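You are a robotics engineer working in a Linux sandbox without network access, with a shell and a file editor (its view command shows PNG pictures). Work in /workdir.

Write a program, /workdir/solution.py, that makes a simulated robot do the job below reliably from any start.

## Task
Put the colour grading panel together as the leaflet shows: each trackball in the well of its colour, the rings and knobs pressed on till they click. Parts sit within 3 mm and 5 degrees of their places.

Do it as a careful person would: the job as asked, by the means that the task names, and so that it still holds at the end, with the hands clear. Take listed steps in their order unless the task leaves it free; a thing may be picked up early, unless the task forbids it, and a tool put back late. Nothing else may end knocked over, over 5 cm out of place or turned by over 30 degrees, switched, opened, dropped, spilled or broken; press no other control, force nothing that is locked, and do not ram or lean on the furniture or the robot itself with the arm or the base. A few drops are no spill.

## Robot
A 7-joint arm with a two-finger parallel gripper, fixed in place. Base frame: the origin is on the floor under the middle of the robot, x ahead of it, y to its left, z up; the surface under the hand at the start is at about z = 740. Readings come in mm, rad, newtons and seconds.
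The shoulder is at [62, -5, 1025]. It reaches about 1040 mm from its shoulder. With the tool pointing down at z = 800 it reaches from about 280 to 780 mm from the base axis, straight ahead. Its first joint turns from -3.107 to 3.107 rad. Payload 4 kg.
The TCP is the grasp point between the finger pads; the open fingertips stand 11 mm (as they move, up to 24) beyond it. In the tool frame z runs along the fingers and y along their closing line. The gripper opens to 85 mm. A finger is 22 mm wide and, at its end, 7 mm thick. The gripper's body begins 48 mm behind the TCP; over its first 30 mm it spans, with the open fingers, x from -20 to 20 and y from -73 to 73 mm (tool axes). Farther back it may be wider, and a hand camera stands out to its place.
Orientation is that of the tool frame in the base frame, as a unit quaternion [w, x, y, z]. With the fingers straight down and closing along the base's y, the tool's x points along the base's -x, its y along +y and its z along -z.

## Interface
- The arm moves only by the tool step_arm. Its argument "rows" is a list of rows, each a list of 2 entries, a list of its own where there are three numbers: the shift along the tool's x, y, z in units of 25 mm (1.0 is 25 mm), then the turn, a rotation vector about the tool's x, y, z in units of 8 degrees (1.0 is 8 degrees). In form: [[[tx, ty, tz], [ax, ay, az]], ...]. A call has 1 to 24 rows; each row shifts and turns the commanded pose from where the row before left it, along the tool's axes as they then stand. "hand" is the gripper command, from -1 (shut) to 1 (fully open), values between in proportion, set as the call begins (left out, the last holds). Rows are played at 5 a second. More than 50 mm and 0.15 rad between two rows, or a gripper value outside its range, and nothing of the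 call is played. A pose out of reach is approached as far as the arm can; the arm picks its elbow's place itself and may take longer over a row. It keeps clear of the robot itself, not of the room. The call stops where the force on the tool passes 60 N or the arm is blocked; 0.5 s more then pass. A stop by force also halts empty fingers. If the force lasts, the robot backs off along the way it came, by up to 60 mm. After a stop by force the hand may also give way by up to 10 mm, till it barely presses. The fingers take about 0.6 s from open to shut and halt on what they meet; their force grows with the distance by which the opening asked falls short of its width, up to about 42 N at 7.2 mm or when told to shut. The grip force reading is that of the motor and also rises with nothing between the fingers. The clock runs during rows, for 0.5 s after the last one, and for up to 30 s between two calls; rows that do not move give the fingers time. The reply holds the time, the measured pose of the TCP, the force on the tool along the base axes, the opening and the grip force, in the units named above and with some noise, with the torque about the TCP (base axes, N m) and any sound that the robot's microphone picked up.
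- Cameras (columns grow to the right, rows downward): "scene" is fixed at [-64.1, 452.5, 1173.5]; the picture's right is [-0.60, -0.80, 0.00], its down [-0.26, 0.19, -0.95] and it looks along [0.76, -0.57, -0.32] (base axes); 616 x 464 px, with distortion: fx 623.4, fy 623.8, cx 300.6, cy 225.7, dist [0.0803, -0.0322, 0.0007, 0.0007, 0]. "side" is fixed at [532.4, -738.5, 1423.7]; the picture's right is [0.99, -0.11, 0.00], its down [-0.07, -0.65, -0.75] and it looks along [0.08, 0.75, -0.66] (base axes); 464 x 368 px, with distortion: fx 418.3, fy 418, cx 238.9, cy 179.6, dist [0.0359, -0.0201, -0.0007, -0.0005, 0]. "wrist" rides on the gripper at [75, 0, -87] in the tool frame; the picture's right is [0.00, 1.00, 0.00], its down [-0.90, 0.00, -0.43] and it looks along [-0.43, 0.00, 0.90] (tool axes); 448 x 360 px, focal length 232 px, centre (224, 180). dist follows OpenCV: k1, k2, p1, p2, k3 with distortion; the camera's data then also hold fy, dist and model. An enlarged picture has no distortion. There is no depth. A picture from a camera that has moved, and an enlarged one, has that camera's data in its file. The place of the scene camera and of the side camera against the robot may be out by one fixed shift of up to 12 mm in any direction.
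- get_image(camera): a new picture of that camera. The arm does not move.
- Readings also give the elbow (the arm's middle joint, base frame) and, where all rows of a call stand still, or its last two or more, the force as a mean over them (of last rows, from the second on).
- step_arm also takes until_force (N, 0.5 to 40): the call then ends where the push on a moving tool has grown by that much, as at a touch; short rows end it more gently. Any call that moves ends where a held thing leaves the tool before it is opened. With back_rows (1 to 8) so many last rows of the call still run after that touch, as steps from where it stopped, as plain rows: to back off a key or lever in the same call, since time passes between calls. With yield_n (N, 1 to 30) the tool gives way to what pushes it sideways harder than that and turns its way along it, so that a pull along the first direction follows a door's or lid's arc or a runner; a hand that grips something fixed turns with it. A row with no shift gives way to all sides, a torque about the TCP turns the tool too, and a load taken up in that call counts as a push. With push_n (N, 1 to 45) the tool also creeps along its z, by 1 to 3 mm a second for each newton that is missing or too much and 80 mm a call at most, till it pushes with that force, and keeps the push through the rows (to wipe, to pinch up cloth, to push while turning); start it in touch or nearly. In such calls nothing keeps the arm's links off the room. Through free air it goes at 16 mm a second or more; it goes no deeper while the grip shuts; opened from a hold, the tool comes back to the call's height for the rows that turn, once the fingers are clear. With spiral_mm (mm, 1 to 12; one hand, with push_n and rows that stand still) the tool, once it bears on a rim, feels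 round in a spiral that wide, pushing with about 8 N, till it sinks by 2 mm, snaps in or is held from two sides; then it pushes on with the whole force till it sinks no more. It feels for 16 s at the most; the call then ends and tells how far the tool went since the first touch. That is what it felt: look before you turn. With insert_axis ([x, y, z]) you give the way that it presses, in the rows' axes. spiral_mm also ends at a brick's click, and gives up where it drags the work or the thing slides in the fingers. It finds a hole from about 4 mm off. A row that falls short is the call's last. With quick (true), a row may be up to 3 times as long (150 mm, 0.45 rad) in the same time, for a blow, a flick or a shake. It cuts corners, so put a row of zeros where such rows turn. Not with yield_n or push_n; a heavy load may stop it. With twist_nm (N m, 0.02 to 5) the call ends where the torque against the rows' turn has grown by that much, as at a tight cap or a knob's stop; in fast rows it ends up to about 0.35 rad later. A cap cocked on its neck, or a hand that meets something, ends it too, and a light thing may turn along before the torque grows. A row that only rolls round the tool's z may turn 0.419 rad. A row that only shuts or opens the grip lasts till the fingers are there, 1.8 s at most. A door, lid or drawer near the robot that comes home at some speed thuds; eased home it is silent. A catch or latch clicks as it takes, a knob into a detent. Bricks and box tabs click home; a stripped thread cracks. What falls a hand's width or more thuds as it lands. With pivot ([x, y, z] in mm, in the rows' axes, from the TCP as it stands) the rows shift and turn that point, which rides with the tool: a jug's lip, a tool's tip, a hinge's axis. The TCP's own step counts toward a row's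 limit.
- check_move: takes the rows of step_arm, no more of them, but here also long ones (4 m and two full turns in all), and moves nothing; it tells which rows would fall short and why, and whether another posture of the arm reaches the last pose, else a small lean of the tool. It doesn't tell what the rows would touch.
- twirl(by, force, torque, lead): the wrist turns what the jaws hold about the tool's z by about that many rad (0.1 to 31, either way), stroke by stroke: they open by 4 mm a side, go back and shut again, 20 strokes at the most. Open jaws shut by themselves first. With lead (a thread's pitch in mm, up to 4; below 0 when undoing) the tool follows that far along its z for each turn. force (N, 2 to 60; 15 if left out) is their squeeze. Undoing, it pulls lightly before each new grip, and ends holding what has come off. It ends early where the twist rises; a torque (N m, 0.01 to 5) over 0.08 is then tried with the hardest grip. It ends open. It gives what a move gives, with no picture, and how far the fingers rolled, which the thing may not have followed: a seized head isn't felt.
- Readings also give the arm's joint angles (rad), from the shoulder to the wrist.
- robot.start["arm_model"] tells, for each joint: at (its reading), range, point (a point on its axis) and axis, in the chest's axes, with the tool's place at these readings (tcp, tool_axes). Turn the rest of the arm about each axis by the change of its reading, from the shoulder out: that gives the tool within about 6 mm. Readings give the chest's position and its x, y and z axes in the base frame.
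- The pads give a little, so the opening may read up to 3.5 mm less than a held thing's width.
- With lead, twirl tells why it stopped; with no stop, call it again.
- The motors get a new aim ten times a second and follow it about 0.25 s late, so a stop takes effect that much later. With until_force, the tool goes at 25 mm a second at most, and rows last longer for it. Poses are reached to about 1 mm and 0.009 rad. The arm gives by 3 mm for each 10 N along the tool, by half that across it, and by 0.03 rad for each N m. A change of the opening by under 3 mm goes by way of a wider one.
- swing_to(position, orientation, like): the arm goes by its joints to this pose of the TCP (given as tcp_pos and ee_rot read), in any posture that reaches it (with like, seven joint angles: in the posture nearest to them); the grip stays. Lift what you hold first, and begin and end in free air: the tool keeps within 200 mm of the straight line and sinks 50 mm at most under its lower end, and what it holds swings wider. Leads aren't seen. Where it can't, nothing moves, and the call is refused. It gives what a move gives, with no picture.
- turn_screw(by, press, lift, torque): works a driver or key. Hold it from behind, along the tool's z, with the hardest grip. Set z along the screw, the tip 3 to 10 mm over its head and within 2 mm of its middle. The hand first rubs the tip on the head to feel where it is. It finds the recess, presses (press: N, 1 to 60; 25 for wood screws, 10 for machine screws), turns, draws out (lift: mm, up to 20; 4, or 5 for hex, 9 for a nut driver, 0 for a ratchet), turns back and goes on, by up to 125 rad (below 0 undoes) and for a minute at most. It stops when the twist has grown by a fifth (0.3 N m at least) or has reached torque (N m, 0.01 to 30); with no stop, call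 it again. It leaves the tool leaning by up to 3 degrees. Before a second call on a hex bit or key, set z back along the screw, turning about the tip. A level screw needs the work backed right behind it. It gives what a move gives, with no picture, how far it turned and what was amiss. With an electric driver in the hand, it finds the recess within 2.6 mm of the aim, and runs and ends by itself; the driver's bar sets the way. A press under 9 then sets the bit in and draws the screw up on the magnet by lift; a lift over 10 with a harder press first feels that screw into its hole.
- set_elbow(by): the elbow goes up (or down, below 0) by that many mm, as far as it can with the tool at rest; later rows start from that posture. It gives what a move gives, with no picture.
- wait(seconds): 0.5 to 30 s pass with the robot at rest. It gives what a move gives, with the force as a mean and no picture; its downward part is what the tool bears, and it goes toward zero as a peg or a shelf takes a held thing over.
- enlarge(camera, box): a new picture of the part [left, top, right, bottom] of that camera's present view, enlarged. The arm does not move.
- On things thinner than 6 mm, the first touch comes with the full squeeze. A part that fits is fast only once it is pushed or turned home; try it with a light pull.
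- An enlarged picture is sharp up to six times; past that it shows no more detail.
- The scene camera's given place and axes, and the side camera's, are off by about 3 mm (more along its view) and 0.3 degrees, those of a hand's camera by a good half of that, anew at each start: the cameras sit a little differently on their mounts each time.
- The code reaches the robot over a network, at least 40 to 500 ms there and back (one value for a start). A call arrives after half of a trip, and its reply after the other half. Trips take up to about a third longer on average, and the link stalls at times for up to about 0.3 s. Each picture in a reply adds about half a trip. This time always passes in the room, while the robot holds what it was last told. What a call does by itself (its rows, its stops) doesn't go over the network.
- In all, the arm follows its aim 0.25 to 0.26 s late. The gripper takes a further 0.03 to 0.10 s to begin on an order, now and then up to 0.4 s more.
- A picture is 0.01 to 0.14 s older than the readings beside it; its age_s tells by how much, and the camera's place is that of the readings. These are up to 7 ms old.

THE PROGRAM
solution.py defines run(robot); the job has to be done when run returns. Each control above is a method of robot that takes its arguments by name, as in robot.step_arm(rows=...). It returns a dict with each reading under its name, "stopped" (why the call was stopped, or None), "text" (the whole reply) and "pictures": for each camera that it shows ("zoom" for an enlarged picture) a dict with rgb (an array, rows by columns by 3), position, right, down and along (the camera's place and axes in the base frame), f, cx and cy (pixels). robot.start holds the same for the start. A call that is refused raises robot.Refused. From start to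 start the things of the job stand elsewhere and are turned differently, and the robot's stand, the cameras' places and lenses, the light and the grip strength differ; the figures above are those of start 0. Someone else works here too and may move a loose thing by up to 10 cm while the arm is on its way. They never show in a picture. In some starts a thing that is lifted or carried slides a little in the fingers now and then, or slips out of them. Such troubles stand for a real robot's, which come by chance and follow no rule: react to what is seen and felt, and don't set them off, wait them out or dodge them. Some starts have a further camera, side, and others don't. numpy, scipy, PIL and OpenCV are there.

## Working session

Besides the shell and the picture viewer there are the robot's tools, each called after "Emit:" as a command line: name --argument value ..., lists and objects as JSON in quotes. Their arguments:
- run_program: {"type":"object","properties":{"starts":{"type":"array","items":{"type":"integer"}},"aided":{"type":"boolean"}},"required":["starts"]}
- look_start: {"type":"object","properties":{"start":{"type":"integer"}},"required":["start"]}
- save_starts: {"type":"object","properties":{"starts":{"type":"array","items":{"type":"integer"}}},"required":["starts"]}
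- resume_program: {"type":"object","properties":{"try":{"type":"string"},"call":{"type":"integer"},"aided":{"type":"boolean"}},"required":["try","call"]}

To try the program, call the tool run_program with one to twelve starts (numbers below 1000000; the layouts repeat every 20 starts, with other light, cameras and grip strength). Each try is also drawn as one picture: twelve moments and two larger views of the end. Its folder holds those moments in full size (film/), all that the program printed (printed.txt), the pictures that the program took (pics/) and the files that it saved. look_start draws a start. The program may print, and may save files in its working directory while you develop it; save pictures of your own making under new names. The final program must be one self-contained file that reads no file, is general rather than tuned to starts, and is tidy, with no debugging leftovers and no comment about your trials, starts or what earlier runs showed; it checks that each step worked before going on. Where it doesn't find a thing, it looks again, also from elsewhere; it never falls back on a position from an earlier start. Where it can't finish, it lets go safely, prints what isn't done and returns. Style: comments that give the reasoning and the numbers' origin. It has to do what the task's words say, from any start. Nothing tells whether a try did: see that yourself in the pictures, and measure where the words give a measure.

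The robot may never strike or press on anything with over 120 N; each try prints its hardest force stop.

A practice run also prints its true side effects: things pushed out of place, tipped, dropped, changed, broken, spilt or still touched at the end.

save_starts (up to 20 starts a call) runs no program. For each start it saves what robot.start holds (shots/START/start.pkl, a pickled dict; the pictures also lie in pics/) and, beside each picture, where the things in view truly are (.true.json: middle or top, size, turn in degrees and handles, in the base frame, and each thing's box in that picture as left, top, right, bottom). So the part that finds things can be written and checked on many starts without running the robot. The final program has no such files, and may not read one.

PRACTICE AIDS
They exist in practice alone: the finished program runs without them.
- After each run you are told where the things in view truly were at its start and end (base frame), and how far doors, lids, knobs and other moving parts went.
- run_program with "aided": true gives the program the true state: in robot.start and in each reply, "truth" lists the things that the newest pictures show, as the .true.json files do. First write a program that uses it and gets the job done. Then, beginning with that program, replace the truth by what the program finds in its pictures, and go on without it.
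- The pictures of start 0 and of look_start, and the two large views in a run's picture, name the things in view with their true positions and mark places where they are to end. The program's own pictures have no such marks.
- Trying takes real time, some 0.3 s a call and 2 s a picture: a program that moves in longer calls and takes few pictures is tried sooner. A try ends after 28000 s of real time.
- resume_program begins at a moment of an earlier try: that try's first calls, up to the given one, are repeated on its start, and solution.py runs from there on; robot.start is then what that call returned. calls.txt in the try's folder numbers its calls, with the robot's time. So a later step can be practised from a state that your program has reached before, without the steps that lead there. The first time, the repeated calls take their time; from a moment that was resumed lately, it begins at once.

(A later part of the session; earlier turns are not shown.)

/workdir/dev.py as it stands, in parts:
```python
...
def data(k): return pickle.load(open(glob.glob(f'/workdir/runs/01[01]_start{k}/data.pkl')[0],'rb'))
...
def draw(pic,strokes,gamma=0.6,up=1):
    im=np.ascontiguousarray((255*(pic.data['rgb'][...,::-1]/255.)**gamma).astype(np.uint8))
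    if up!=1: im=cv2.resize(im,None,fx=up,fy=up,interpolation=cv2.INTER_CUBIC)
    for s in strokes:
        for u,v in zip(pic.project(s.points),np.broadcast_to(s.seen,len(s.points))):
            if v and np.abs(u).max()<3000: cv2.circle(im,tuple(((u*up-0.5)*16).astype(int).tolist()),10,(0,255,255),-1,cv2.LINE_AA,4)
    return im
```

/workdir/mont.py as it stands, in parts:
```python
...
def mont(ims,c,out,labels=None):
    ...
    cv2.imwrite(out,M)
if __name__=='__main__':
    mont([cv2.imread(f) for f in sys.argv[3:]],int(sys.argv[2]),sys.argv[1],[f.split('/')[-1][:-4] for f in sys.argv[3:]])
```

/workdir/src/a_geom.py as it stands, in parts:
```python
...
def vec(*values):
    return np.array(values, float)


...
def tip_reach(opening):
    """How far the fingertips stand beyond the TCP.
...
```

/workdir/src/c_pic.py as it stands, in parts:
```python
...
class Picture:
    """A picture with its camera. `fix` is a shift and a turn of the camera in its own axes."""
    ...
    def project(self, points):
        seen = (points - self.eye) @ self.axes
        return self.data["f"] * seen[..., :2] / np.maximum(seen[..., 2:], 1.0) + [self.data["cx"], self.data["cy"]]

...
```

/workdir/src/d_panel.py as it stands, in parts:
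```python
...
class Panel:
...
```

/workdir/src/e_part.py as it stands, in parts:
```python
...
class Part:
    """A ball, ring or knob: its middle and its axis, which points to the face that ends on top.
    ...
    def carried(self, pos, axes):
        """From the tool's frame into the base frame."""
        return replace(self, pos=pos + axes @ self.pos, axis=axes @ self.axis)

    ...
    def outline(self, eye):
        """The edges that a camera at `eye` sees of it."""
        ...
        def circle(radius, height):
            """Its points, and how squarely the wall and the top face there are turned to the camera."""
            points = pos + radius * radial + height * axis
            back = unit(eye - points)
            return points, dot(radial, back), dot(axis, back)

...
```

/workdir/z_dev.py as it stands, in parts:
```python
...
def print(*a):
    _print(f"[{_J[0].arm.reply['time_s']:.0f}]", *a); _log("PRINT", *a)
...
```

```bash
cd /workdir && cat mont.py; cat > t_show.py <<'E'
from dev import *
def load(run,k):
    D=pickle.load(open(f'/workdir/runs/{run}_start{k}/data.pkl','rb')); return D,Panel(*D['panel']),D['fix']
def show(run,k,ids,out='v/show.png',cols=3):
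    D,P,fix=load(run,k); ims=[]
    for i in ids:
        s=D['pics'][i]; pic=Picture(s['pic'],fix)
        st=[]
        if s['held']:
            h=Part(**s['held']).carried(s['pos'],s['axes']); st=h.outline(pic.eye)
        im=draw(pic,st); cv2.putText(im,str(i),(5,20),0,0.7,(0,0,255),2); ims.append(im)
    while len(ims)%cols: ims.append(ims[0]*0)
    cv2.imwrite(out,np.vstack([np.hstack([cv2.resize(m,ims[0].shape[1::-1]) for m in ims[i:i+cols]]) for i in range(0,len(ims),cols)]))
if __name__=='__main__':
    show(sys.argv[1],sys.argv[2],[int(a) for a in sys.argv[3:]])
E
python t_show.py 013 5 21 22 24 25 27 30; grep -n "ring" shots/5/*.true.json | head -0; python - <<'E'
import json,glob
for f in glob.glob('/workdir/shots/5/**/*.true.json',recursive=True)+glob.glob('/workdir/shots/5*.true.json'):
    print(f)
    for t in json.load(open(f)) if isinstance(json.load(open(f)),list) else json.load(open(f)).get('things',[]):
        if 'ring' in t['name']: print(t)
E
```

```text
import sys,cv2,numpy as np
def mont(ims,c,out,labels=None):
    H=max(i.shape[0] for i in ims);W=max(i.shape[1] for i in ims)
    r=(len(ims)+c-1)//c
    M=np.zeros((r*H,c*W,3),np.uint8)
    for k,im in enumerate(ims):
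        if im.ndim==2: im=cv2.cvtColor(im,cv2.COLOR_GRAY2BGR)
        im=im.copy()
        if labels: cv2.putText(im,str(labels[k]),(3,14),0,0.5,(0,255,255),1)
        M[k//c*H:k//c*H+im.shape[0],k%c*W:k%c*W+im.shape[1]]=im
    cv2.imwrite(out,M)
if __name__=='__main__':
    mont([cv2.imread(f) for f in sys.argv[3:]],int(sys.argv[2]),sys.argv[1],[f.split('/')[-1][:-4] for f in sys.argv[3:]])
/workdir/shots/5/pics/000_wrist.true.json
{'name': 'trackball ring', 'centre': [384.0, -296.0, 754.0], 'size': [58.0, 58.0, 14.0], 'yaw': 103.0, 'tilt': 15, 'foot_top_z': [738.0, 769.0], 'box': [29, 0, 81, 27]}
{'name': 'trackball ring', 'centre': [647.0, -283.0, 758.0], 'size': [58.0, 58.0, 14.0], 'yaw': 52.0, 'tilt': 0, 'foot_top_z': [751.0, 764.0], 'box': [91, 174, 128, 206]}
{'name': 'trackball ring', 'centre': [534.0, -377.0, 756.0], 'size': [58.0, 58.0, 14.0], 'yaw': -37.0, 'tilt': 19, 'foot_top_z': [736.0, 775.0], 'box': [12, 102, 50, 142]}
/workdir/shots/5/pics/000_side.true.json
{'name': 'trackball ring', 'centre': [384.0, -296.0, 754.0], 'size': [58.0, 58.0, 14.0], 'yaw': 103.0, 'tilt': 15, 'foot_top_z': [738.0, 769.0], 'box': [251, 285, 284, 317]}
{'name': 'trackball ring', 'centre': [647.0, -283.0, 758.0], 'size': [58.0, 58.0, 14.0], 'yaw': 52.0, 'tilt': 0, 'foot_top_z': [751.0, 764.0], 'box': [349, 229, 379, 251]}
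{'name': 'trackball ring', 'centre': [534.0, -377.0, 756.0], 'size': [58.0, 58.0, 14.0], 'yaw': -37.0, 'tilt': 19, 'foot_top_z': [736.0, 775.0], 'box': [345, 277, 377, 309]}
/workdir/shots/5/pics/000_scene.true.json
{'name': 'trackball ring', 'centre': [384.0, -296.0, 754.0], 'size': [58.0, 58.0, 14.0], 'yaw': 103.0, 'tilt': 15, 'foot_top_z': [738.0, 769.0], 'box': [364, 255, 398, 278]}
{'name': 'trackball ring', 'centre': [647.0, -283.0, 758.0], 'size': [58.0, 58.0, 14.0], 'yaw': 52.0, 'tilt': 0, 'foot_top_z': [751.0, 764.0], 'box': [226, 240, 258, 256]}
{'name': 'trackball ring', 'centre': [534.0, -377.0, 756.0], 'size': [58.0, 58.0, 14.0], 'yaw': -37.0, 'tilt': 19, 'foot_top_z': [736.0, 775.0], 'box': [300, 236, 327, 245]}grep: shots/5/*.true.json: No such file or directory
```

View /workdir/v/show.png

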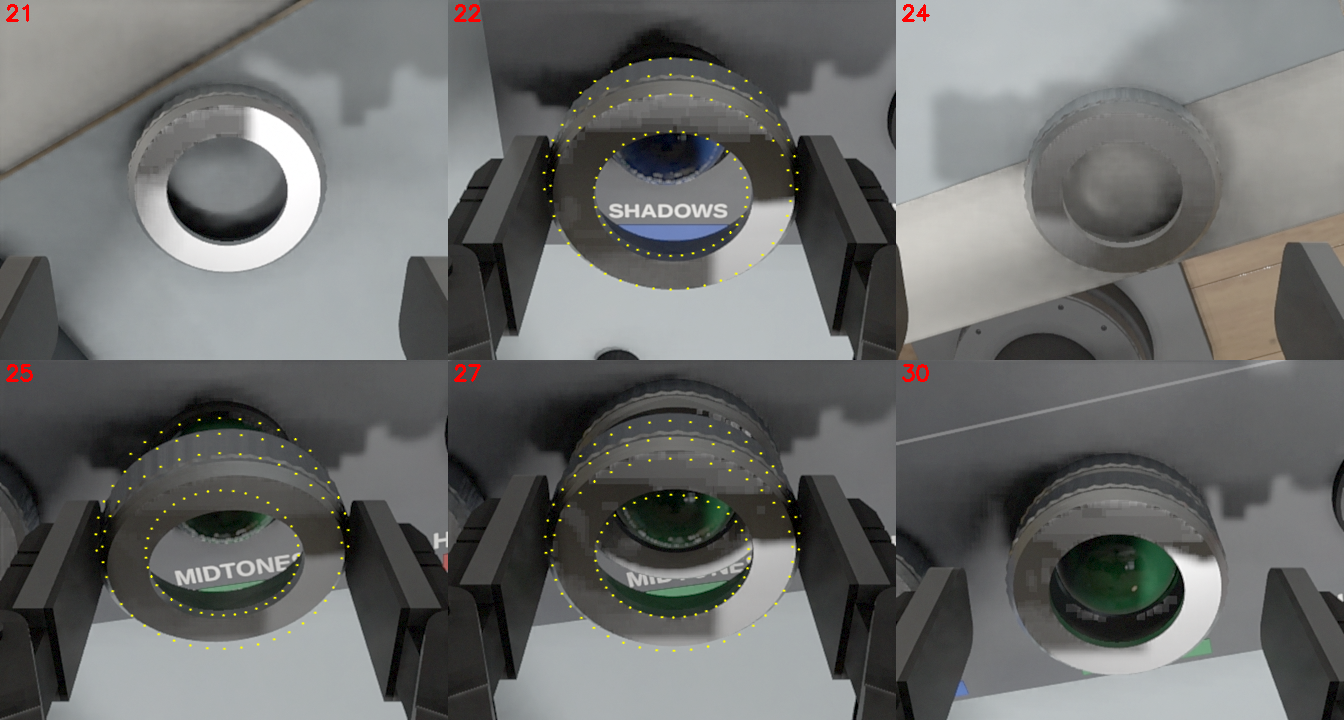

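```bash
cd /workdir && grep -n -B22 -A32 "PRINT Again" runs/013_start12/log.txt | cut -c1-210
```

```text
164-===== fit ring[-30.   0.   7.] t0 h0 s0.00
165-plan 0.0 held[ 0.   0.  15.6] lean0.0 roll0.0 s0.00 slack 7 slide [0. 0. 0.] pick [-150.  -296.    -5.7] goal ring[-30.   0.   7.] t0 h0 s0.00 0.2s
166-  #115 t187 step_ 11 {'hand': 0.69} [-149.5 -294.    56.4] y-40 l0 F[ 0.  -0.1 -0.8] w72.3  
167-look_at ring[-150.  -296.   -21.2] t0 h-23 s0.82
168-  #116 pic 25
169- -> ring[-150.3 -296.   -21.3] t0 h-175 s0.78
170-plan 0.0 held[ 0.   0.  15.6] lean0.0 roll0.0 s0.00 slack 7 slide [0. 0. 0.] pick [-150.3 -296.    -5.7] goal ring[-30.   0.   7.] t0 h0 s0.00 0.2s
171-  #117 t188 step_ 2 {'hand': 0.69} [-149.7 -295.5   36.1] y-40 l0 F[ 0.1 -0.3  0.7] w72.3  
172-  #118 t190 step_ 3 {'until_force': 6} [-151.2 -297.4   25.3] y-40 l0 F[-0.2 -0.2  0.3] w72.3  
173-  #119 t191 step_ 4 {'until_force': 6} [-149.7 -295.9   10.3] y-40 l0 F[0.4 1.3 0. ] w72.3  
174-  #120 t192 step_ 4 {'until_force': 6} [-151.8 -296.4   -5.4] y-40 l0 F[0.6 0.9 0.2] w72.3  
175-  #121 t193 step_ 1 {'until_force': 4} [-150.6 -296.4   -6.4] y-40 l0 F[-0.4  0.   0.1] w72.3  
176-  #122 t194 step_ 1 {'until_force': 4} [-149.8 -296.5   -4.7] y-40 l0 F[0.1 0.6 0.1] w72.3  
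177-  #123 t195 step_ 1 {'until_force': 4} [-151.1 -295.9   -5.4] y-40 l0 F[ 0.   0.1 -0.5] w72.3  
178-  #124 t196 step_ 2 {'hand': -1.0} [-150.6 -295.9   -5.3] y-40 l0 F[0.  0.5 1.8] w56.7  
179-  #125 t197 step_ 2 {'until_force': 12} [-149.9 -295.5   -0.6] y-40 l0 F[ 0.2  0.2 -0.9] w56.7  
180-press_on
181-  #126 t199 step_ 20  [-135.1 -253.3   60.6] y-36 l0 F[1.2 1.5 0.1] w0.1  stopped in row 8: the held thing left the tool; the commanded pose is now the measured one
182-search_near
183-  #127 t201 step_ 5 {'hand': 1.0} [-176.  -224.   205.8] y-35 l10 F[-0.2 -0.1 -0.3] w84.7  
184-  #128 pic 26
185-loose knob[-164.1  263.   -19.5] t0 h-47 s0.97; knob[-120.  -145.1  -19.5] t0 h172 s0.97; knob[-148.1  -38.1  -19.5] t0 h30 s0.89; knob[ 31.3 203.2 -19.5] t0 h-105 s0.83; ring[  44.8 -197.9  -21.2] t0 h0 s0
186:PRINT Again: the ring slipped out.
187-recover
188-  #129 t203 step_ 2  [-175.9 -224.1  205.3] y-35 l10 F[ 0.1 -0.5 -0.2] w84.7  
189-plan 0.0 held[ 0.   0.  15.6] lean0.0 roll0.0 s0.00 slack 7 slide [0. 0. 0.] pick [-149.5 -292.7   -5.7] goal ring[-30.   0.   7.] t0 h0 s0.00 0.2s
190-  #130 t206 step_ 6 {'hand': 0.69} [-152.9 -295.5   58.1] y-40 l0 F[-0.2 -0.5 -0.8] w72.1  
191-look_at ring[-149.5 -292.7  -21.2] t0 h-40 s0.84
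192-  #131 pic 27
193- -> ring[-149.8 -292.4  -21.3] t0 h-38 s0.77
194-plan 0.0 held[ 0.   0.  15.6] lean0.0 roll0.0 s0.00 slack 7 slide [0. 0. 0.] pick [-149.8 -292.4   -5.7] goal ring[-30.   0.   7.] t0 h0 s0.00 0.2s
195-  #132 t207 step_ 2 {'hand': 0.69} [-151.1 -294.7   35.8] y-40 l0 F[-0.3  0.3 -0.7] w72.1  
196-  #133 t209 step_ 3 {'until_force': 6} [-149.7 -294.1   23.4] y-40 l0 F[ 0.1 -0.4  0.1] w72.1  
197-  #134 t210 step_ 3 {'until_force': 6} [-150.  -291.7    9.9] y-40 l0 F[0.2 0.4 0.4] w72.1  
198-  #135 t212 step_ 4 {'until_force': 6} [-148.9 -291.8   -5.8] y-40 l0 F[-0.8  0.4 -0.1] w72.1  
199-  #136 t213 step_ 1 {'until_force': 4} [-150.3 -291.7   -6. ] y-40 l0 F[0.1 0.4 0.2] w72.1  
200-  #137 t213 step_ 1 {'until_force': 4} [-150.1 -291.7   -5.8] y-40 l0 F[ 0.7 -0.2 -0.1] w72.1  
201-  #138 t214 step_ 1 {'until_force': 4} [-149.6 -292.3   -6.3] y-40 l0 F[ 0.2 -0.9 -0.5] w72.1  
202-  #139 t216 step_ 2 {'hand': -1.0} [-149.2 -292.3   -5.6] y-40 l0 F[0.4 0.1 0.6] w56.7  
203-  #140 t216 step_ 2 {'until_force': 12} [-149.5 -293.7    0.2] y-40 l0 F[-0.3 -0.3 -0.6] w56.7  
204-press_on
205-  #141 t221 step_ 20  [-28.7  -2.3  46.5] y-10 l0 F[-0.4  0.1 -0.8] w56.7  
206-load held[-0.3  0.  15.7] lean-0.2 roll0.0 s0.77
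207-  #142 pic 28
208- -> held[ 0.3 -0.5 14.9] lean1.4 roll2.1 s0.66
209-  #143 t223 step_ 3 {'until_force': 6} [-29.7  -0.9  35.2] y-10 l3 F[ 0.   0.3 -0.1] w56.7  
210-  #144 t224 step_ 1 {'until_force': 9} [-30.9   0.3  32.1] y-10 l3 F[ 0.3 -0.6 -1.4] w56.7  
211-  #145 t224 step_ 1 {'until_force': 9} [-30.3   0.3  28.9] y-10 l3 F[-0.2  0.3  0.1] w56.7  
212-  #146 t227 step_ 9 {'until_force': 9} [-31.2   0.1  22.3] y-10 l3 F[-1.   0.9  0.6] w56.7 snap stopped in row 9: the force on the tool changed by as much as was asked; the commanded pose now lies on the ro
213-  #147 t228 step_ 1  [-31.2   0.1  22.3] y-10 l3 F[2.  1.  0.5] w56.7  
214-let_go
215-  #148 t229 step_ 2 {'hand': 0.58} [-32.5  -1.1  22.1] y-10 l3 F[-0.6 -0.6  0.1] w66.9  
216-  #149 t231 step_ 5  [-32.7  -0.7  58.9] y-10 l3 F[-0.2  0.4  1.1] w66.9  
217-  #150 pic 29
218-is_home True
```

```bash
cd /workdir && awk '/===== fit knob/{c++} c>=3' runs/013_start4/log.txt | grep -v "until_force': [46]}.*w[0-9.]*  $" | cut -c1-200 | head -150
```

```text
===== fit knob[ 42.  -35.   11.5] t0 h0 s0.00
plan 0.2 held[ 0.   0.  19.4] lean0.0 roll0.0 s0.00 slack 7 slide [0. 0. 0.] pick [-204.1 -275.   -11.1] goal knob[ 42.  -35.   11.5] t0 h0 s0.00 0.2s
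  #206 t366 step_ 11 {'hand': -0.19} [-203.  -275.6   57.5] y0 l0 F[0.  0.3 0.6] w34.3  
look_at knob[-204.1 -275.   -30.5] t0 h-43 s0.99
  #207 pic 39
 -> knob[-204.3 -275.   -30.5] t0 h-179 s0.96
plan 0.2 held[ 0.   0.  19.4] lean0.0 roll0.0 s0.00 slack 7 slide [0. 0. 0.] pick [-204.3 -275.   -11.1] goal knob[ 42.  -35.   11.5] t0 h0 s0.00 0.2s
  #208 t369 step_ 2 {'hand': -0.19} [-204.3 -275.1   30.4] y0 l0 F[ 0.4 -0.4  0.7] w34.3  
  #213 t376 step_ 2 {'hand': -1.0} [-204.  -274.8  -10.7] y0 l0 F[0.  0.7 0.4] w20.5  
  #214 t377 step_ 2 {'until_force': 12} [-203.8 -274.6   -4.1] y0 l0 F[ 0.3 -0.8  0.4] w20.5  
press_on
  #215 t380 step_ 21  [ -95.7 -165.9   61.3] y0 l0 F[0.  3.1 0.7] w0.0  stopped in row 12: the held thing left the tool; the commanded pose is now the measured one
search_near
  #216 t382 step_ 5 {'hand': 1.0} [-144.4 -151.9  202.9] y-19 l10 F[-0.4 -1.2  0.5] w85.1  
  #217 pic 40
loose knob[-134.8 -162.2  -17.8] t90 h-19 s0.66; knob[-209.2 -222.1  -30.5] t180 h-159 s0.85
PRINT Again: the knob slipped out.
recover
  #218 t385 step_ 2  [-144.3 -152.   202.5] y-19 l10 F[ 0.7 -0.5  1. ] w85.1  
plan 17.8 held[-6.   0.  23.9] lean-110.0 roll0.0 s0.00 slack 4 slide [0. 0. 0.] pick [-219.4 -239.8  -16.7] goal knob[-135.  -234.   -17.8] t90 h-27 s0.85 13.7s
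  #219 t400 step_ 19 {'hand': -0.33} [-221.8 -240.9   51.4] y60 l70 F[-0.9 -0.3  0.3] w28.7  
look_at knob[-209.2 -222.1  -30.5] t180 h-159 s0.85
  #220 pic 41
  #221 t407 step_ 24 {'hand': 1.0} [-212.5 -218.5   61.8] y-55 l7 F[ 0.2 -0.4 -0.3] w84.9  
  #222 t409 step_ 5 {'hand': 1.0} [-210.5 -214.3   63. ] y-74 l20 F[ 0.6 -0.3 -1.3] w84.9  
  #223 pic 42
  #224 t412 step_ 13 {'hand': 1.0} [-218.6 -224.    63.1] y16 l20 F[-0.3  0.  -0.7] w84.9  
  #225 pic 43
 -> knob[-208.8 -222.   -30.5] t180 h-152 s0.65
plan 17.9 held[-6.   0.  23.9] lean-110.0 roll0.0 s0.00 slack 4 slide [0. 0. 0.] pick [-219.  -239.7  -16.7] goal knob[-135.  -234.   -17.8] t90 h-27 s0.65 17.4s
  #226 t430 step_ 18 {'hand': -0.33} [-219.4 -240.3   52.7] y60 l70 F[-0.1 -0.1 -0.9] w28.7  
  #227 t431 step_ 2 {'hand': -0.33} [-219.4 -241.9   26.1] y60 l70 F[ 0.2 -0.7  0. ] w28.2  
  #231 t436 step_ 2 {'hand': -1.0} [-218.8 -240.   -16.7] y60 l70 F[ 0.7 -0.2  0.4] w20.8  
  #232 t438 step_ 2 {'until_force': 12} [-219.  -239.8  -10.2] y60 l70 F[-0.3  0.3  0.4] w20.8  
set_down
  #233 t444 step_ 24  [-188.6 -235.8   59.1] y-61 l31 F[ 0.5 -0.1 -0.2] w20.8  
  #234 t449 step_ 24  [-151.4 -231.6   64.6] y159 l21 F[ 0.6 -0.5 -0.2] w20.8  
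  #235 t452 step_ 8  [-149.  -232.3   10.9] y153 l23 F[-0.4 -0.1 -0.6] w20.8  
  #236 t454 step_ 6 {'until_force': 2.5} [-148.4 -231.2    1.1] y153 l23 F[-0.4  0.2 -0.4] w20.8  stopped in row 6: the force on the tool changed by as much as was asked; the commanded pose now lies o
let_go
  #237 t455 step_ 2 {'hand': -0.31} [-148.8 -232.     0.9] y153 l22 F[ 1.2 -0.3 -0.3] w29.5  
  #238 t457 step_ 8  [-150.  -231.9   62.4] y153 l23 F[ 0.3  0.  -0.1] w29.5  
plan 5.7 held[-6.   0.  22.4] lean80.0 roll0.0 s0.00 slack 7 slide [0. 0. 0.] pick [-125.6 -165.4    3.2] goal knob[ -63.  -198.   -16.5] t20 h-21 s0.66 5.2s
  #239 t468 step_ 24 {'hand': -0.19} [-127.9 -169.5   59.4] y-34 l11 F[-0.4  0.5  0.3] w34.2  
  #240 t469 step_ 3 {'hand': -0.19} [-125.3 -165.7   59.3] y-20 l10 F[0.4 0.  0.2] w34.2  
look_at knob[-134.8 -162.2  -17.8] t90 h-19 s0.66
  #241 pic 44
  #242 t473 step_ 8 {'hand': 1.0} [-136.7 -154.4   76.1] y-65 l20 F[-0.5  0.4  0.5] w84.9  
  #243 pic 45
  #244 t477 step_ 13 {'hand': 1.0} [-143.  -164.9   74.5] y23 l20 F[0.4 0.3 1. ] w84.9  
  #245 pic 46
 -> knob[-134.6 -162.3  -17.8] t90 h-20 s0.65
plan 5.7 held[-6.   0.  22.4] lean80.0 roll0.0 s0.00 slack 7 slide [0. 0. 0.] pick [-125.4 -165.6    3.2] goal knob[ -63.  -198.   -16.5] t20 h-21 s0.65 5.1s
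  #246 t487 step_ 8 {'hand': -0.19} [-125.7 -165.5   58.7] y-22 l10 F[-0.1 -0.2 -0.9] w34.2  
  #247 t488 step_ 1 {'hand': -0.19} [-126.2 -166.2   45.2] y-22 l10 F[-0.4 -0.3 -0.7] w34.2  
  #252 t494 step_ 2 {'hand': -1.0} [-125.6 -165.5    2.5] y-22 l10 F[ 0.4  0.8 -0.5] w20.4  
  #253 t495 step_ 2 {'until_force': 12} [-124.7 -166.3    9.5] y-22 l10 F[-0.3 -1.   0.1] w20.4  
set_down
  #254 t502 step_ 24  [ -80.  -207.6    5.3] y15 l66 F[ 0.2  0.  -0.4] w20.4  
  #255 t503 step_ 1  [ -79.8 -207.2    5.3] y15 l65 F[-0.6  1.2 -0.2] w20.4  
  #256 t505 step_ 6 {'until_force': 2.5} [ -80.5 -208.1   -3. ] y15 l66 F[0.  0.1 1.3] w20.4  stopped in row 6: the force on the tool changed by as much as was asked; the commanded pose now lies on th
let_go
  #257 t506 step_ 2 {'hand': -0.31} [ -80.5 -208.    -3.1] y15 l66 F[-0.1  1.1 -0.1] w29.1  
  #258 t509 step_ 8  [ -81.  -207.2   55.1] y15 l65 F[-0.5  0.7  0.8] w29.1  
plan 4.6 held[-6.   0.  20.9] lean80.0 roll0.0 s0.00 slack 7 slide [0. 0. 0.] pick [-126.  -238.5    1.8] goal knob[-135.  -234.   -19.5] t0 h0 s0.65 4.7s
  #259 t517 step_ 16 {'hand': -0.19} [-128.4 -238.5   59.6] y-27 l10 F[-0.5 -1.  -0.3] w34.3  
look_at knob[-134.5 -234.3  -17.8] t90 h-27 s0.65
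  #260 pic 47
  #261 t521 step_ 8 {'hand': 1.0} [-135.1 -223.6   74.6] y-72 l20 F[0.6 0.  0.2] w85.2  
  #262 pic 48
  #263 t525 step_ 13 {'hand': 1.0} [-141.7 -233.    73.9] y19 l20 F[-1.  -0.3  0.1] w85.2  
  #264 pic 49
 -> knob[-133.9 -231.9  -18.6] t88 h-27 s0.62
plan 4.7 held[-6.   0.  20.9] lean80.0 roll0.0 s0.00 slack 7 slide [0. 0. 0.] pick [-126.  -235.8    1.3] goal knob[-135.  -234.   -19.5] t0 h0 s0.62 4.3s
  #265 t534 step_ 9 {'hand': -0.19} [-126.5 -235.8   58.7] y-27 l8 F[-0.2  0.1 -0.4] w34.5  
  #266 t535 step_ 1 {'hand': -0.19} [-126.7 -235.8   42.6] y-27 l8 F[ 0.  -0.1  0.4] w34.5  
  #273 t544 step_ 2 {'hand': -1.0} [-125.9 -236.3    1.6] y-27 l8 F[-0.5  0.6 -0.5] w20.3  
  #274 t545 step_ 2 {'until_force': 12} [-125.9 -236.5    8.1] y-27 l8 F[-0.2 -0.6 -0.7] w20.3  
set_down
  #275 t550 step_ 24  [-143.7 -250.1   59.7] y52 l72 F[-0.3  0.9 -0.1] w20.3  
  #276 t553 step_ 10  [-144.6 -251.8   -2.5] y60 l79 F[-1.6  0.6  4. ] w20.3  
  #277 t554 step_ 6 {'until_force': 2.5} [-144.4 -251.8   -2.5] y59 l79 F[0.4 1.4 1.6] w20.3  stopped in row 2: the force on the tool changed by as much as was asked; the commanded pose now lies on th
let_go
  #278 t556 step_ 2 {'hand': -0.31} [-144.6 -252.2   -2.2] y60 l80 F[-1.1  0.2  2.3] w29.4  
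  #279 t558 step_ 9  [-144.9 -252.1   61.5] y60 l80 F[ 0.  -0.5 -0.2] w29.4  
plan 0.0 held[ 0.   0.  19.4] lean0.0 roll0.0 s0.00 slack 7 slide [0. 0. 0.] pick [ -64.9 -200.6   -0.1] goal knob[ 42.  -35.   11.5] t0 h0 s0.00 0.4s
  #280 t564 step_ 21 {'hand': -0.19} [ -65.6 -200.5   57.3] y-20 l0 F[-0.2  0.1 -0.6] w34.3  
look_at knob[ -64.9 -200.6  -19.5] t0 h0 s0.65
  #281 pic 50
 -> knob[ -69.3 -198.1  -19.5] t0 h157 s0.95
plan 0.0 held[ 0.   0.  19.4] lean0.0 roll0.0 s0.00 slack 7 slide [0. 0. 0.] pick [ -69.3 -198.1   -0.1] goal knob[ 42.  -35.   11.5] t0 h0 s0.00 0.3s
  #282 t567 step_ 2 {'hand': -0.19} [ -69.4 -197.6   57.8] y-20 l0 F[ 0.7 -0.4  0.7] w34.3  
look_at knob[ -69.3 -198.1  -19.5] t0 h157 s0.95
  #283 pic 51
 -> knob[ -69.5 -197.9  -19.5] t0 h150 s0.96
plan 0.0 held[ 0.   0.  19.4] lean0.0 roll0.0 s0.00 slack 7 slide [0. 0. 0.] pick [ -69.5 -197.9   -0.1] goal knob[ 42.  -35.   11.5] t0 h0 s0.00 0.4s
  #284 t571 step_ 1 {'hand': -0.19} [ -69.3 -197.8   42.6] y-20 l0 F[ 0.  -0.1  0.1] w34.3  
  #289 t577 step_ 2 {'hand': -1.0} [ -69.  -198.5   -0.4] y-20 l0 F[0.1 0.1 0.6] w20.0  
  #290 t578 step_ 2 {'until_force': 12} [ -69.1 -198.3    5.9] y-20 l0 F[-0.5  0.4  0. ] w20.0  
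press_on
  #291 t582 step_ 15  [ 43.2 -35.9  59.2] y0 l0 F[ 0.7 -0.7 -0.4] w20.0  
load held[-0.7 -0.  19.1] lean-0.0 roll-0.0 s0.96
  #292 pic 52
 -> held[-0.2 -1.5 19.1] lean-0.6 roll0.1 s0.69
  #294 t585 step_ 2 {'until_force': 9} [ 42.7 -37.5  46.4] y-0 l0 F[-0.2  0.  -0.5] w20.0  
  #295 t586 step_ 1 {'until_force': 9} [ 42.6 -36.   41.5] y-0 l0 F[-0.3  0.3  0.7] w20.0  
  #296 t590 step_ 12 {'until_force': 9} [ 42.2 -36.6  30.1] y-0 l1 F[-0.1 -2.8  1.2] w20.0 snap stopped in row 12: the force on the tool changed by as much as was asked; the commanded pose now lies on
  #297 t591 step_ 1  [ 42.2 -36.6  30.1] y-0 l1 F[ 0.8 -3.1  0.4] w20.0  
let_go
  #298 t592 step_ 2 {'hand': -0.31} [ 42.2 -35.1  30.1] y-0 l1 F[-1.1  0.6 -1. ] w29.1  
  #299 t594 step_ 5  [ 41.2 -35.8  58.5] y-0 l1 F[-0.1 -0.4  0.2] w29.1  
  #300 pic 53
is_home True
===== fit knob[  42.  -105.    11.5] t0 h0 s0.00
plan 0.0 held[ 0.   0.  19.4] lean0.0 roll0.0 s0.00 slack 7 slide [0. 0. 0.] pick [-134.4 -234.8   -0.1] goal knob[  42.  -105.    11.5] t0 h0 s0.00 0.3s
  #301 t597 step_ 8 {'hand': -0.19} [-134.4 -233.5   57. ] y-30 l0 F[-0.2 -0.7  0.3] w34.4  
look_at knob[-134.4 -234.8  -19.5] t0 h0 s0.62
  #302 pic 54
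 -> knob[-135.5 -235.4  -19.5] t0 h144 s0.93
plan 0.0 held[ 0.   0.  19.4] lean0.0 roll0.0 s0.00 slack 7 slide [0. 0. 0.] pick [-135.5 -235.4   -0.1] goal knob[  42.  -105.    11.5] t0 h0 s0.00 0.3s
  #303 t600 step_ 1 {'hand': -0.19} [-135.8 -235.3   41.4] y-30 l0 F[-0.9  0.4  1.3] w34.1  
  #308 t607 step_ 2 {'hand': -1.0} [-134.8 -235.2   -0.1] y-30 l0 F[-0.2 -0.6 -0.8] w19.8  
  #309 t608 step_ 2 {'until_force': 12} [-135.  -235.4    6.4] y-30 l0 F[ 0.8  0.1 -0.3] w19.8  
press_on
  #310 t612 step_ 16  [  42.6 -106.    57. ] y-10 l0 F[-0.5 -0.6 -0.1] w19.8  
load held[-0.5  0.  19.4] lean0.1 roll0.0 s0.93
  #311 pic 55
 -> held[ 0.1 -1.4 19.2] lean-0.7 roll0.5 s0.68
  #313 t615 step_ 1 {'until_force': 9} [  42.2 -106.8   45.6] y-10 l1 F[ 0.   0.8 -0.3] w19.8  
  #314 t616 step_ 1 {'until_force': 9} [  41.9 -106.3   42. ] y-10 l1 F[ 0.3 -0.8  1.1] w19.8  
  #315 t619 step_ 12 {'until_force': 9} [  41.9 -106.5   30.5] y-10 l1 F[-3.8 -2.2  7.7] w19.8 snap 
  #316 t620 step_ 2  [  41.9 -106.5   30.4] y-10 l1 F[ 0.9 -1.8  3.6] w19.4  
let_go
  #317 t622 step_ 2 {'hand': -0.31} [  41.7 -106.5   30.3] y-10 l1 F[0.4 0.  0.2] w28.6  
  #318 t624 step_ 5  [  42.5 -106.1   58.8] y-10 l1 F[-0.3 -0.3  0. ] w28.6  
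  #319 pic 56
is_home True
  #320 t626 step_ 7 {'hand': 1.0} [-49.7   2.3 202.6] y-1 l10 F[-0.1  0.1 -0.4] w85.2  
  #321 pic 57
PRINT The panel is together.
```

```bash
cd /workdir && grep -B16 -A22 "PRINT Again" runs/013_start10/log.txt | grep -v "until_force': [46]}.*w[0-9.]*  $" | cut -c1-230; echo ------;  grep -B16 -A16 "PRINT Again" runs/013_start15/log.txt | grep -v "until_force': [46]}.*w[0-9.]*  $"| cut -c1-230; grep -h "^plan" runs/013_start*/log.txt | awk '{t=$NF; sub("s","",t); if (t+0>4) print}' | cut -c1-200
```

```text
  #219 t446 step_ 8 {'hand': 1.0} [-144.   134.8   75.7] y-43 l20 F[ 0.6  0.2 -0.4] w85.3  
  #220 pic 43
  #221 t450 step_ 13 {'hand': 1.0} [-142.   121.5   75.2] y47 l20 F[ 0.  -0.9  0. ] w85.3  
  #222 pic 44
 -> knob[-136.2  129.4  -17.8] t90 h1 s0.74
plan 6.1 held[-6.   0.  20.9] lean80.0 roll0.0 s0.00 slack 7 slide [0. 0. 0.] pick [-126.7  129.5    1.7] goal knob[-135.    54.   -19.5] t0 h0 s0.74 8.0s
  #223 t461 step_ 8 {'hand': -0.19} [-127.2  128.5   59.1] y1 l10 F[ 0.   0.4 -0.6] w34.3  
  #224 t462 step_ 1 {'hand': -0.19} [-127.3  129.    42.9] y1 l10 F[-0.2 -0.3 -1.6] w34.3  
  #228 t468 step_ 2 {'hand': -1.0} [-126.9  129.7    1.5] y1 l10 F[ 0.4 -0.3 -0.9] w20.2  
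  #229 t470 step_ 2 {'until_force': 12} [-126.9  129.7    7.1] y1 l10 F[-0.5  0.2 -0.7] w20.2  
set_down
  #230 t473 step_ 24  [-139.7   86.    62. ] y16 l36 F[ 0.5  0.7 -0.4] w20.2  time_s: 473.3 tcp_pos: [444.4, -35.4, 841.3] ee_rot: [-0.046, 0.942, 0.13, 0.305] force: [0.5, 0.7, -0.4] moment: [-0.01, 0.03, 0.02] gripper_width: 20.
  #231 t475 step_ 2  [-138.5   86.3  116.4] y16 l36 F[-0.5 -0.3  0.7] w20.2  
PRINT Again: the arm cannot swing there: it found no way there; nothing moved.
recover
set_down
  #232 t480 step_ 20 {'until_force': 2.5} [-136.6   85.3   32.5] y16 l35 F[0.4 0.  0.1] w20.2  time_s: 480.1 tcp_pos: [447.5, -36.1, 811.8] ee_rot: [-0.046, 0.943, 0.131, 0.301] force: [0.4, 0.0, 0.1] moment: [-0.02, -0.03, 0.0] g
let_go
  #233 t482 step_ 2 {'hand': -0.31} [-136.7   85.2   32.4] y16 l35 F[ 0.8  0.2 -0.3] w30.2  
  #234 t483 step_ 4  [-136.8   86.    59. ] y16 l35 F[ 0.  -0.2  0.6] w30.2  
  #235 t484 step_ 2  [-136.9   86.2   58.8] y16 l35 F[0.  0.5 0. ] w30.2  
plan 0.1 held[ 0.   0.  19.4] lean0.0 roll0.0 s0.00 slack 7 slide [0. 0. 0.] pick [-116.5   91.    26.2] goal knob[  42.  -105.    11.5] t0 h0 s0.00 0.3s
  #236 t489 step_ 15 {'hand': -0.19} [-116.1   92.    64. ] y-15 l45 F[0.  0.3 0.5] w34.7  
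look_at knob[-129.6   87.4   12.4] t45 h16 s0.74
  #237 pic 45
 -> knob[-141.9   83.4  -19.5] t0 h-148 s0.90
plan 0.0 held[ 0.   0.  19.4] lean0.0 roll0.0 s0.00 slack 7 slide [0. 0. 0.] pick [-141.9   83.4   -0.1] goal knob[  42.  -105.    11.5] t0 h0 s0.00 0.3s
  #238 t495 step_ 8 {'hand': -0.19} [-141.3   84.1   57.5] y-10 l0 F[0.3 0.6 0.3] w34.7  
look_at knob[-141.9   83.4  -19.5] t0 h-148 s0.90
  #239 pic 46
 -> knob[-141.7   83.3  -19.5] t0 h138 s0.97
plan 0.0 held[ 0.   0.  19.4] lean0.0 roll0.0 s0.00 slack 7 slide [0. 0. 0.] pick [-141.7   83.3   -0.1] goal knob[  42.  -105.    11.5] t0 h0 s0.00 0.3s
  #240 t498 step_ 1 {'hand': -0.19} [-141.7   83.7   41.6] y-10 l0 F[-0.5 -0.6 -0.3] w34.7  
------
  #223 t392 step_ 8 {'hand': 1.0} [-145.7   95.    75.9] y-35 l20 F[-0.2 -0.3  0.1] w85.0  
  #224 pic 43
  #225 t395 step_ 13 {'hand': 1.0} [-140.8   82.5   75.1] y55 l20 F[ 0.6 -0.7  0.3] w85.0  
  #226 pic 44
 -> knob[-136.9   90.8  -17.8] t90 h10 s0.57
plan 6.1 held[-6.   0.  20.9] lean80.0 roll0.0 s0.00 slack 7 slide [0. 0. 0.] pick [-127.5   92.4    1.7] goal knob[-135.    90.   -19.5] t0 h0 s0.57 11.3s
  #227 t406 step_ 8 {'hand': -0.19} [-127.3   92.7   58.2] y10 l10 F[ 1.3  0.4 -0.1] w34.6  
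  #228 t407 step_ 1 {'hand': -0.19} [-127.8   92.1   43.3] y10 l10 F[ 0.4 -0.9 -0.2] w34.6  
  #232 t412 step_ 2 {'hand': -1.0} [-127.3   92.3    2.1] y10 l10 F[0.6 0.4 0.8] w20.4  
  #233 t414 step_ 2 {'until_force': 12} [-126.8   92.3    8.3] y10 l10 F[-0.8  0.   0.2] w20.4  
set_down
  #234 t418 step_ 24  [-142.8   94.9   62.6] y-8 l45 F[-0.3 -0.1 -0.5] w20.4  time_s: 417.5 tcp_pos: [491.2, 73.2, 842.0] ee_rot: [0.026, 0.923, -0.066, 0.379] force: [-0.3, -0.1, -0.5] moment: [0.01, 0.04, 0.01] gripper_width: 20
  #235 t419 step_ 2  [-142.7   95.6  118. ] y-8 l45 F[ 0.1 -0.3 -0.1] w20.4  
PRINT Again: the arm cannot swing there: it found no way there; nothing moved.
recover
set_down
  #236 t424 step_ 20 {'until_force': 2.5} [-142.3   95.7   16.7] y-8 l45 F[ 0.  -1.1 -0.5] w20.4  
let_go
  #237 t425 step_ 2 {'hand': -0.31} [-142.5   95.7   16.6] y-8 l45 F[-0.1  0.5 -0.3] w29.4  
  #238 t427 step_ 6  [-142.9   95.7   57.9] y-8 l45 F[-0.3  0.5  0.6] w29.4  
  #239 t428 step_ 2  [-142.    95.9   57.9] y-8 l45 F[ 0.   1.1 -0.2] w29.4  
plan 0.1 held[ 0.   0.  19.4] lean0.0 roll0.0 s0.00 slack 7 slide [0. 0. 0.] pick [-120.7   92.5   13.1] goal knob[  42.  -105.    11.5] t0 h0 s0.00 0.4s
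  #240 t432 step_ 14 {'hand': -0.19} [-120.8   92.7   63.1] y17 l36 F[-0.1 -0.9 -0.7] w33.9  
look_at knob[-131.8   94.2   -2.7] t36 h-8 s0.57
  #241 pic 45
 -> knob[-143.2   95.9  -19.5] t0 h-5 s0.89
plan 0.0 held[ 0.   0.  19.4] lean0.0 roll0.0 s0.00 slack 7 slide [0. 0. 0.] pick [-143.2   95.9   -0.1] goal knob[  42.  -105.    11.5] t0 h0 s0.00 0.3s
  #242 t436 step_ 7 {'hand': -0.19} [-142.1   97.9   56.4] y10 l0 F[ 0.3 -0.3  0.2] w33.9  
look_at knob[-143.2   95.9  -19.5] t0 h-5 s0.89
  #243 pic 46
plan 6.5 held[ 0.   0.  20.9] lean90.0 roll0.0 s0.00 slack 7 slide [0. 0. 0.] pick [-204.   135.5   -8.2] goal knob[-135.  -162.   -17.8] t90 h-20 s0.99 21.8s
plan 6.4 held[ 0.   0.  20.9] lean90.0 roll0.0 s0.00 slack 7 slide [0. 0. 0.] pick [-203.6  135.5   -8.2] goal knob[-135.  -162.   -17.8] t90 h-20 s0.62 14.4s
plan 4.9 held[-6.   0.  20.9] lean80.0 roll0.0 s0.00 slack 7 slide [0. 0. 0.] pick [-124.5 -164.1    1.9] goal knob[-135.  -234.   -19.5] t0 h0 s0.62 12.6s
plan 9.6 held[ 3.   0.  22.4] lean-110.0 roll0.0 s0.00 slack 7 slide [0. 0. 0.] pick [-132.1 -158.3    4.3] goal knob[-135.  -234.   -17.8] t90 h-27 s0.25 18.0s
plan 4.9 held[-6.   0.  20.9] lean80.0 roll0.0 s0.00 slack 7 slide [0. 0. 0.] pick [-124.  -161.3    1.7] goal knob[-135.  -234.   -19.5] t0 h0 s0.78 4.7s
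plan 2.5 held[ 0.   0.  17.1] lean20.0 roll0.0 s0.00 slack 7 slide [0. 0. 0.] pick [120.4  32.7  -4.9] goal blue ball[-30.   85.   16.5] t0 h0 s0.00 5.7s
plan 2.5 held[-6.   0.  20.9] lean20.0 roll0.0 s0.00 slack 7 slide [0. 0. 0.] pick [130.4  85.9  -8.8] goal knob[ 42.  105.   11.5] t0 h0 s0.00 8.6s
plan 2.5 held[-6.   0.  20.9] lean20.0 roll0.0 s0.00 slack 7 slide [0. 0. 0.] pick [130.1  86.1  -8.8] goal knob[ 42.  105.   11.5] t0 h0 s0.00 11.2s
plan 7.0 held[ 0.   0.  20.9] lean90.0 roll0.0 s0.00 slack 7 slide [0. 0. 0.] pick [-206.6  175.2   -8.2] goal knob[-135.   126.   -17.8] t90 h1 s0.94 12.1s
plan 6.8 held[ 0.   0.  20.9] lean90.0 roll0.0 s0.00 slack 7 slide [0. 0. 0.] pick [-206.   175.2   -8.2] goal knob[-135.   126.   -17.8] t90 h1 s0.67 11.3s
plan 6.1 held[-6.   0.  20.9] lean80.0 roll0.0 s0.00 slack 7 slide [0. 0. 0.] pick [-125.3  126.7    1.7] goal knob[-135.    54.   -19.5] t0 h0 s0.67 9.3s
plan 6.1 held[-6.   0.  20.9] lean80.0 roll0.0 s0.00 slack 7 slide [0. 0. 0.] pick [-126.7  129.5    1.7] goal knob[-135.    54.   -19.5] t0 h0 s0.74 8.0s
plan 0.3 held[ 0.   0.  14.6] lean0.0 roll0.0 s0.00 slack 7 slide [-3.  -5.2  0. ] pick [-24.  266.7   4.6] goal red ball[-30.  -85.   16.5] t0 h0 s0.00 4.7s
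plan 2.2 held[-3.   0.  23.9] lean10.0 roll0.0 s0.00 slack 7 slide [0. 0. 0.] pick [ 30.1 202.9   4.6] goal knob[ 42.  105.   11.5] t0 h0 s0.00 6.4s
plan 2.2 held[-3.   0.  23.9] lean10.0 roll0.0 s0.00 slack 7 slide [0. 0. 0.] pick [ 30.1 203.    4.6] goal knob[ 42.  105.   11.5] t0 h0 s0.00 5.2s
plan 5.6 held[ 0.   0.  20.9] lean90.0 roll0.0 s0.00 slack 7 slide [0. 0. 0.] pick [-208.3   64.6   -8.2] goal knob[-135.  -162.   -17.8] t90 h-16 s0.97 32.6s
plan 5.4 held[ 0.   0.  20.9] lean90.0 roll0.0 s0.00 slack 7 slide [0. 0. 0.] pick [-208.3   64.9   -8.2] goal knob[-135.  -162.   -17.8] t90 h-16 s0.54 22.5s
plan 5.5 held[-6.   0.  20.9] lean80.0 roll0.0 s0.00 slack 7 slide [0. 0. 0.] pick [-125.5 -164.6    1.8] goal knob[-135.  -234.   -19.5] t0 h0 s0.54 13.6s
plan 5.5 held[-6.   0.  20.9] lean80.0 roll0.0 s0.00 slack 7 slide [0. 0. 0.] pick [-127.3 -163.9    1.7] goal knob[-135.  -234.   -19.5] t0 h0 s0.63 8.4s
plan 9.4 held[-6.   0.  22.4] lean80.0 roll0.0 s0.00 slack 7 slide [0. 0. 0.] pick [-195.9   79.5   -8.1] goal knob[-135.    18.   -19.5] t0 h0 s0.83 18.3s
plan 6.5 held[ 0.   0.  20.9] lean90.0 roll0.0 s0.00 slack 7 slide [0. 0. 0.] pick [-205.8   87.5   -8.2] goal knob[-135.    90.   -17.8] t90 h10 s0.67 28.8s
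plan 6.1 held[-6.   0.  20.9] lean80.0 roll0.0 s0.00 slack 7 slide [0. 0. 0.] pick [-125.7   92.4    1.7] goal knob[-135.    90.   -19.5] t0 h0 s0.67 6.6s
plan 6.1 held[-6.   0.  20.9] lean80.0 roll0.0 s0.00 slack 7 slide [0. 0. 0.] pick [-127.5   92.4    1.7] goal knob[-135.    90.   -19.5] t0 h0 s0.57 11.3s
plan 2.0 held[ 0.   0.  17.1] lean20.0 roll0.0 s0.00 slack 7 slide [ 3.  -5.2  0. ] pick [ -4.1 260.9   6.1] goal blue ball[-30.   85.   16.5] t0 h0 s0.00 9.7s
plan 2.0 held[-3.   0.  14.6] lean10.0 roll0.0 s0.00 slack 7 slide [ 3.  -5.2  0. ] pick [ -3.6 266.2   4.9] goal blue ball[-30.   85.   16.5] t0 h0 s0.00 10.3s
plan 1.3 held[ 3.   0.  20.9] lean10.0 roll0.0 s0.00 slack 7 slide [0. 0. 0.] pick [-216.9  142.   -10.4] goal knob[ 42.  105.   11.5] t0 h0 s0.00 6.7s
plan 1.9 held[-6.   0.  20.9] lean20.0 roll0.0 s0.00 slack 7 slide [0. 0. 0.] pick [118.5 161.   -8.8] goal knob[ 42.  105.   11.5] t0 h0 s0.00 4.2s
plan 1.9 held[-6.   0.  20.9] lean20.0 roll0.0 s0.00 slack 7 slide [0. 0. 0.] pick [118.7 161.2  -8.8] goal knob[ 42.  105.   11.5] t0 h0 s0.00 6.0s
plan 5.2 held[ 0.   0.  20.9] lean90.0 roll0.0 s0.00 slack 7 slide [0. 0. 0.] pick [-204.5   54.6   -8.2] goal knob[-135.  -162.   -17.8] t90 h-36 s0.96 14.6s
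plan 5.3 held[ 0.   0.  20.9] lean90.0 roll0.0 s0.00 slack 7 slide [0. 0. 0.] pick [-203.9   54.5   -8.2] goal knob[-135.  -162.   -17.8] t90 h-36 s0.68 15.4s
plan 4.8 held[-6.   0.  20.9] lean80.0 roll0.0 s0.00 slack 7 slide [0. 0. 0.] pick [-126.5 -168.9    1.7] goal knob[-135.  -234.   -19.5] t0 h0 s0.68 4.9s
plan 4.8 held[-6.   0.  20.9] lean80.0 roll0.0 s0.00 slack 7 slide [0. 0. 0.] pick [-126.8 -169.1    1.6] goal knob[-135.  -234.   -19.5] t0 h0 s0.67 7.2s
plan 8.0 held[ 3.   0.  16.8] lean10.0 roll0.0 s0.00 slack 7 slide [0. 0. 0.] pick [  60.6 -301.8   -8.6] goal ring[-30.  -0.   7.] t0 h0 s0.00 5.6s
plan 1.6 held[-6.   0.  20.9] lean20.0 roll0.0 s0.00 slack 7 slide [0. 0. 0.] pick [111.3  36.   -8.8] goal knob[ 42.  105.   11.5] t0 h0 s0.00 5.3s
plan 1.6 held[-6.   0.  20.9] lean20.0 roll0.0 s0.00 slack 7 slide [0. 0. 0.] pick [111.6  35.9  -8.8] goal knob[ 42.  105.   11.5] t0 h0 s0.00 7.8s
plan 6.6 held[-6.   0.  20.9] lean80.0 roll0.0 s0.00 slack 7 slide [0. 0. 0.] pick [  12.2 -330.    -9.3] goal knob[-135.  -180.   -19.5] t0 h0 s0.96 12.7s
plan 6.6 held[-6.   0.  20.9] lean80.0 roll0.0 s0.00 slack 7 slide [0. 0. 0.] pick [  12.2 -329.2   -9.3] goal knob[-135.  -180.   -19.5] t0 h0 s0.59 5.4s
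plan 10.1 held[ 6.   0.  20.9] lean-110.0 roll0.0 s0.00 slack 7 slide [0. 0. 0.] pick [-197.5   56.7   -7.1] goal knob[-135.  -162.   -17.8] t90 h-20 s0.99 24.2s
plan 10.1 held[ 6.   0.  20.9] lean-110.0 roll0.0 s0.00 slack 7 slide [0. 0. 0.] pick [-197.6   56.7   -7.1] goal knob[-135.  -162.   -17.8] t90 h-20 s0.66 21.8s
plan 17.8 held[-6.   0.  23.9] lean-110.0 roll0.0 s0.00 slack 4 slide [0. 0. 0.] pick [-219.4 -239.8  -16.7] goal knob[-135.  -234.   -17.8] t90 h-27 s0.85 13.7s
plan 17.9 held[-6.   0.  23.9] lean-110.0 roll0.0 s0.00 slack 4 slide [0. 0. 0.] pick [-219.  -239.7  -16.7] goal knob[-135.  -234.   -17.8] t90 h-27 s0.65 17.4s
plan 5.7 held[-6.   0.  22.4] lean80.0 roll0.0 s0.00 slack 7 slide [0. 0. 0.] pick [-125.6 -165.4    3.2] goal knob[ -63.  -198.   -16.5] t20 h-21 s0.66 5.2s
plan 5.7 held[-6.   0.  22.4] lean80.0 roll0.0 s0.00 slack 7 slide [0. 0. 0.] pick [-125.4 -165.6    3.2] goal knob[ -63.  -198.   -16.5] t20 h-21 s0.65 5.1s
plan 4.6 held[-6.   0.  20.9] lean80.0 roll0.0 s0.00 slack 7 slide [0. 0. 0.] pick [-126.  -238.5    1.8] goal knob[-135.  -234.   -19.5] t0 h0 s0.65 4.7s
plan 4.7 held[-6.   0.  20.9] lean80.0 roll0.0 s0.00 slack 7 slide [0. 0. 0.] pick [-126.  -235.8    1.3] goal knob[-135.  -234.   -19.5] t0 h0 s0.62 4.3s
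plan 3.0 held[-6.   0.  20.9] lean20.0 roll0.0 s0.00 slack 7 slide [0. 0. 0.] pick [140.5  45.6  -8.8] goal knob[42.  35.  11.5] t0 h0 s0.00 6.8s
plan 3.0 held[-6.   0.  20.9] lean20.0 roll0.0 s0.00 slack 7 slide [0. 0. 0.] pick [140.5  46.   -8.8] goal knob[42.  35.  11.5] t0 h0 s0.00 7.9s
plan 3.5 held[-6.   0.  23.9] lean20.0 roll0.0 s0.00 slack 7 slide [0. 0. 0.] pick [124.8 164.4  -9. ] goal knob[  42.  -105.    11.5] t0 h0 s0.00 4.5s
```

```bash
cd /workdir && cat > t_fing.py <<'E'
from t_show import *
import json
ims=[]
for k in [0,2,3,4,5,9,10,12,13,15,16,17]:
    D,P,fix=load('013',k)
    i=[j for j,s in enumerate(D['pics']) if abs(s['opening']-30)<1.5][0]
    s=D['pics'][i]; pic=Picture(s['pic'],fix)
    T=[t for t in json.load(open(f'shots/{k}/pics/000_side.true.json' if os.path.exists(f'shots/{k}/pics/000_side.true.json') else f'shots/{k}/pics/000_scene.true.json')) if 'panel' in t['name'] and 'knob' not in t['name']]
    print(k,i,s['opening'],P.origin-vec(*T[0]['centre'][:2],779),fix[:3])
    im=draw(pic,[],0.5)
    g=s['opening']/2; tip=tip_reach(s['opening'])
    for side in (-1,1):
        pts=s['pos']+np.array([[11,side*g,tip-37],[11,side*g,tip],[-11,side*g,tip],[-11,side*g,tip-37]])@s['axes'].T
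        for u in pic.project(pts): cv2.circle(im,tuple((u*16).astype(int).tolist()),30,(0,255,255),-1,cv2.LINE_AA,4)
    ims.append(im)
mont(ims[:6],3,'v/show.png')
E
python t_fing.py
```

```text
Traceback (most recent call last):
  File "/workdir/t_fing.py", line 8, in <module>
    T=[t for t in json.load(open(f'shots/{k}/pics/000_side.true.json' if os.path.exists(f'shots/{k}/pics/000_side.true.json') else f'shots/{k}/pics/000_scene.true.json')) if 'panel' in t['name'] and 'knob' not in t['name']]
                                                                                                                                                                                         ~^^^^^^^^
TypeError: string indices must be integers, not 'str'
```

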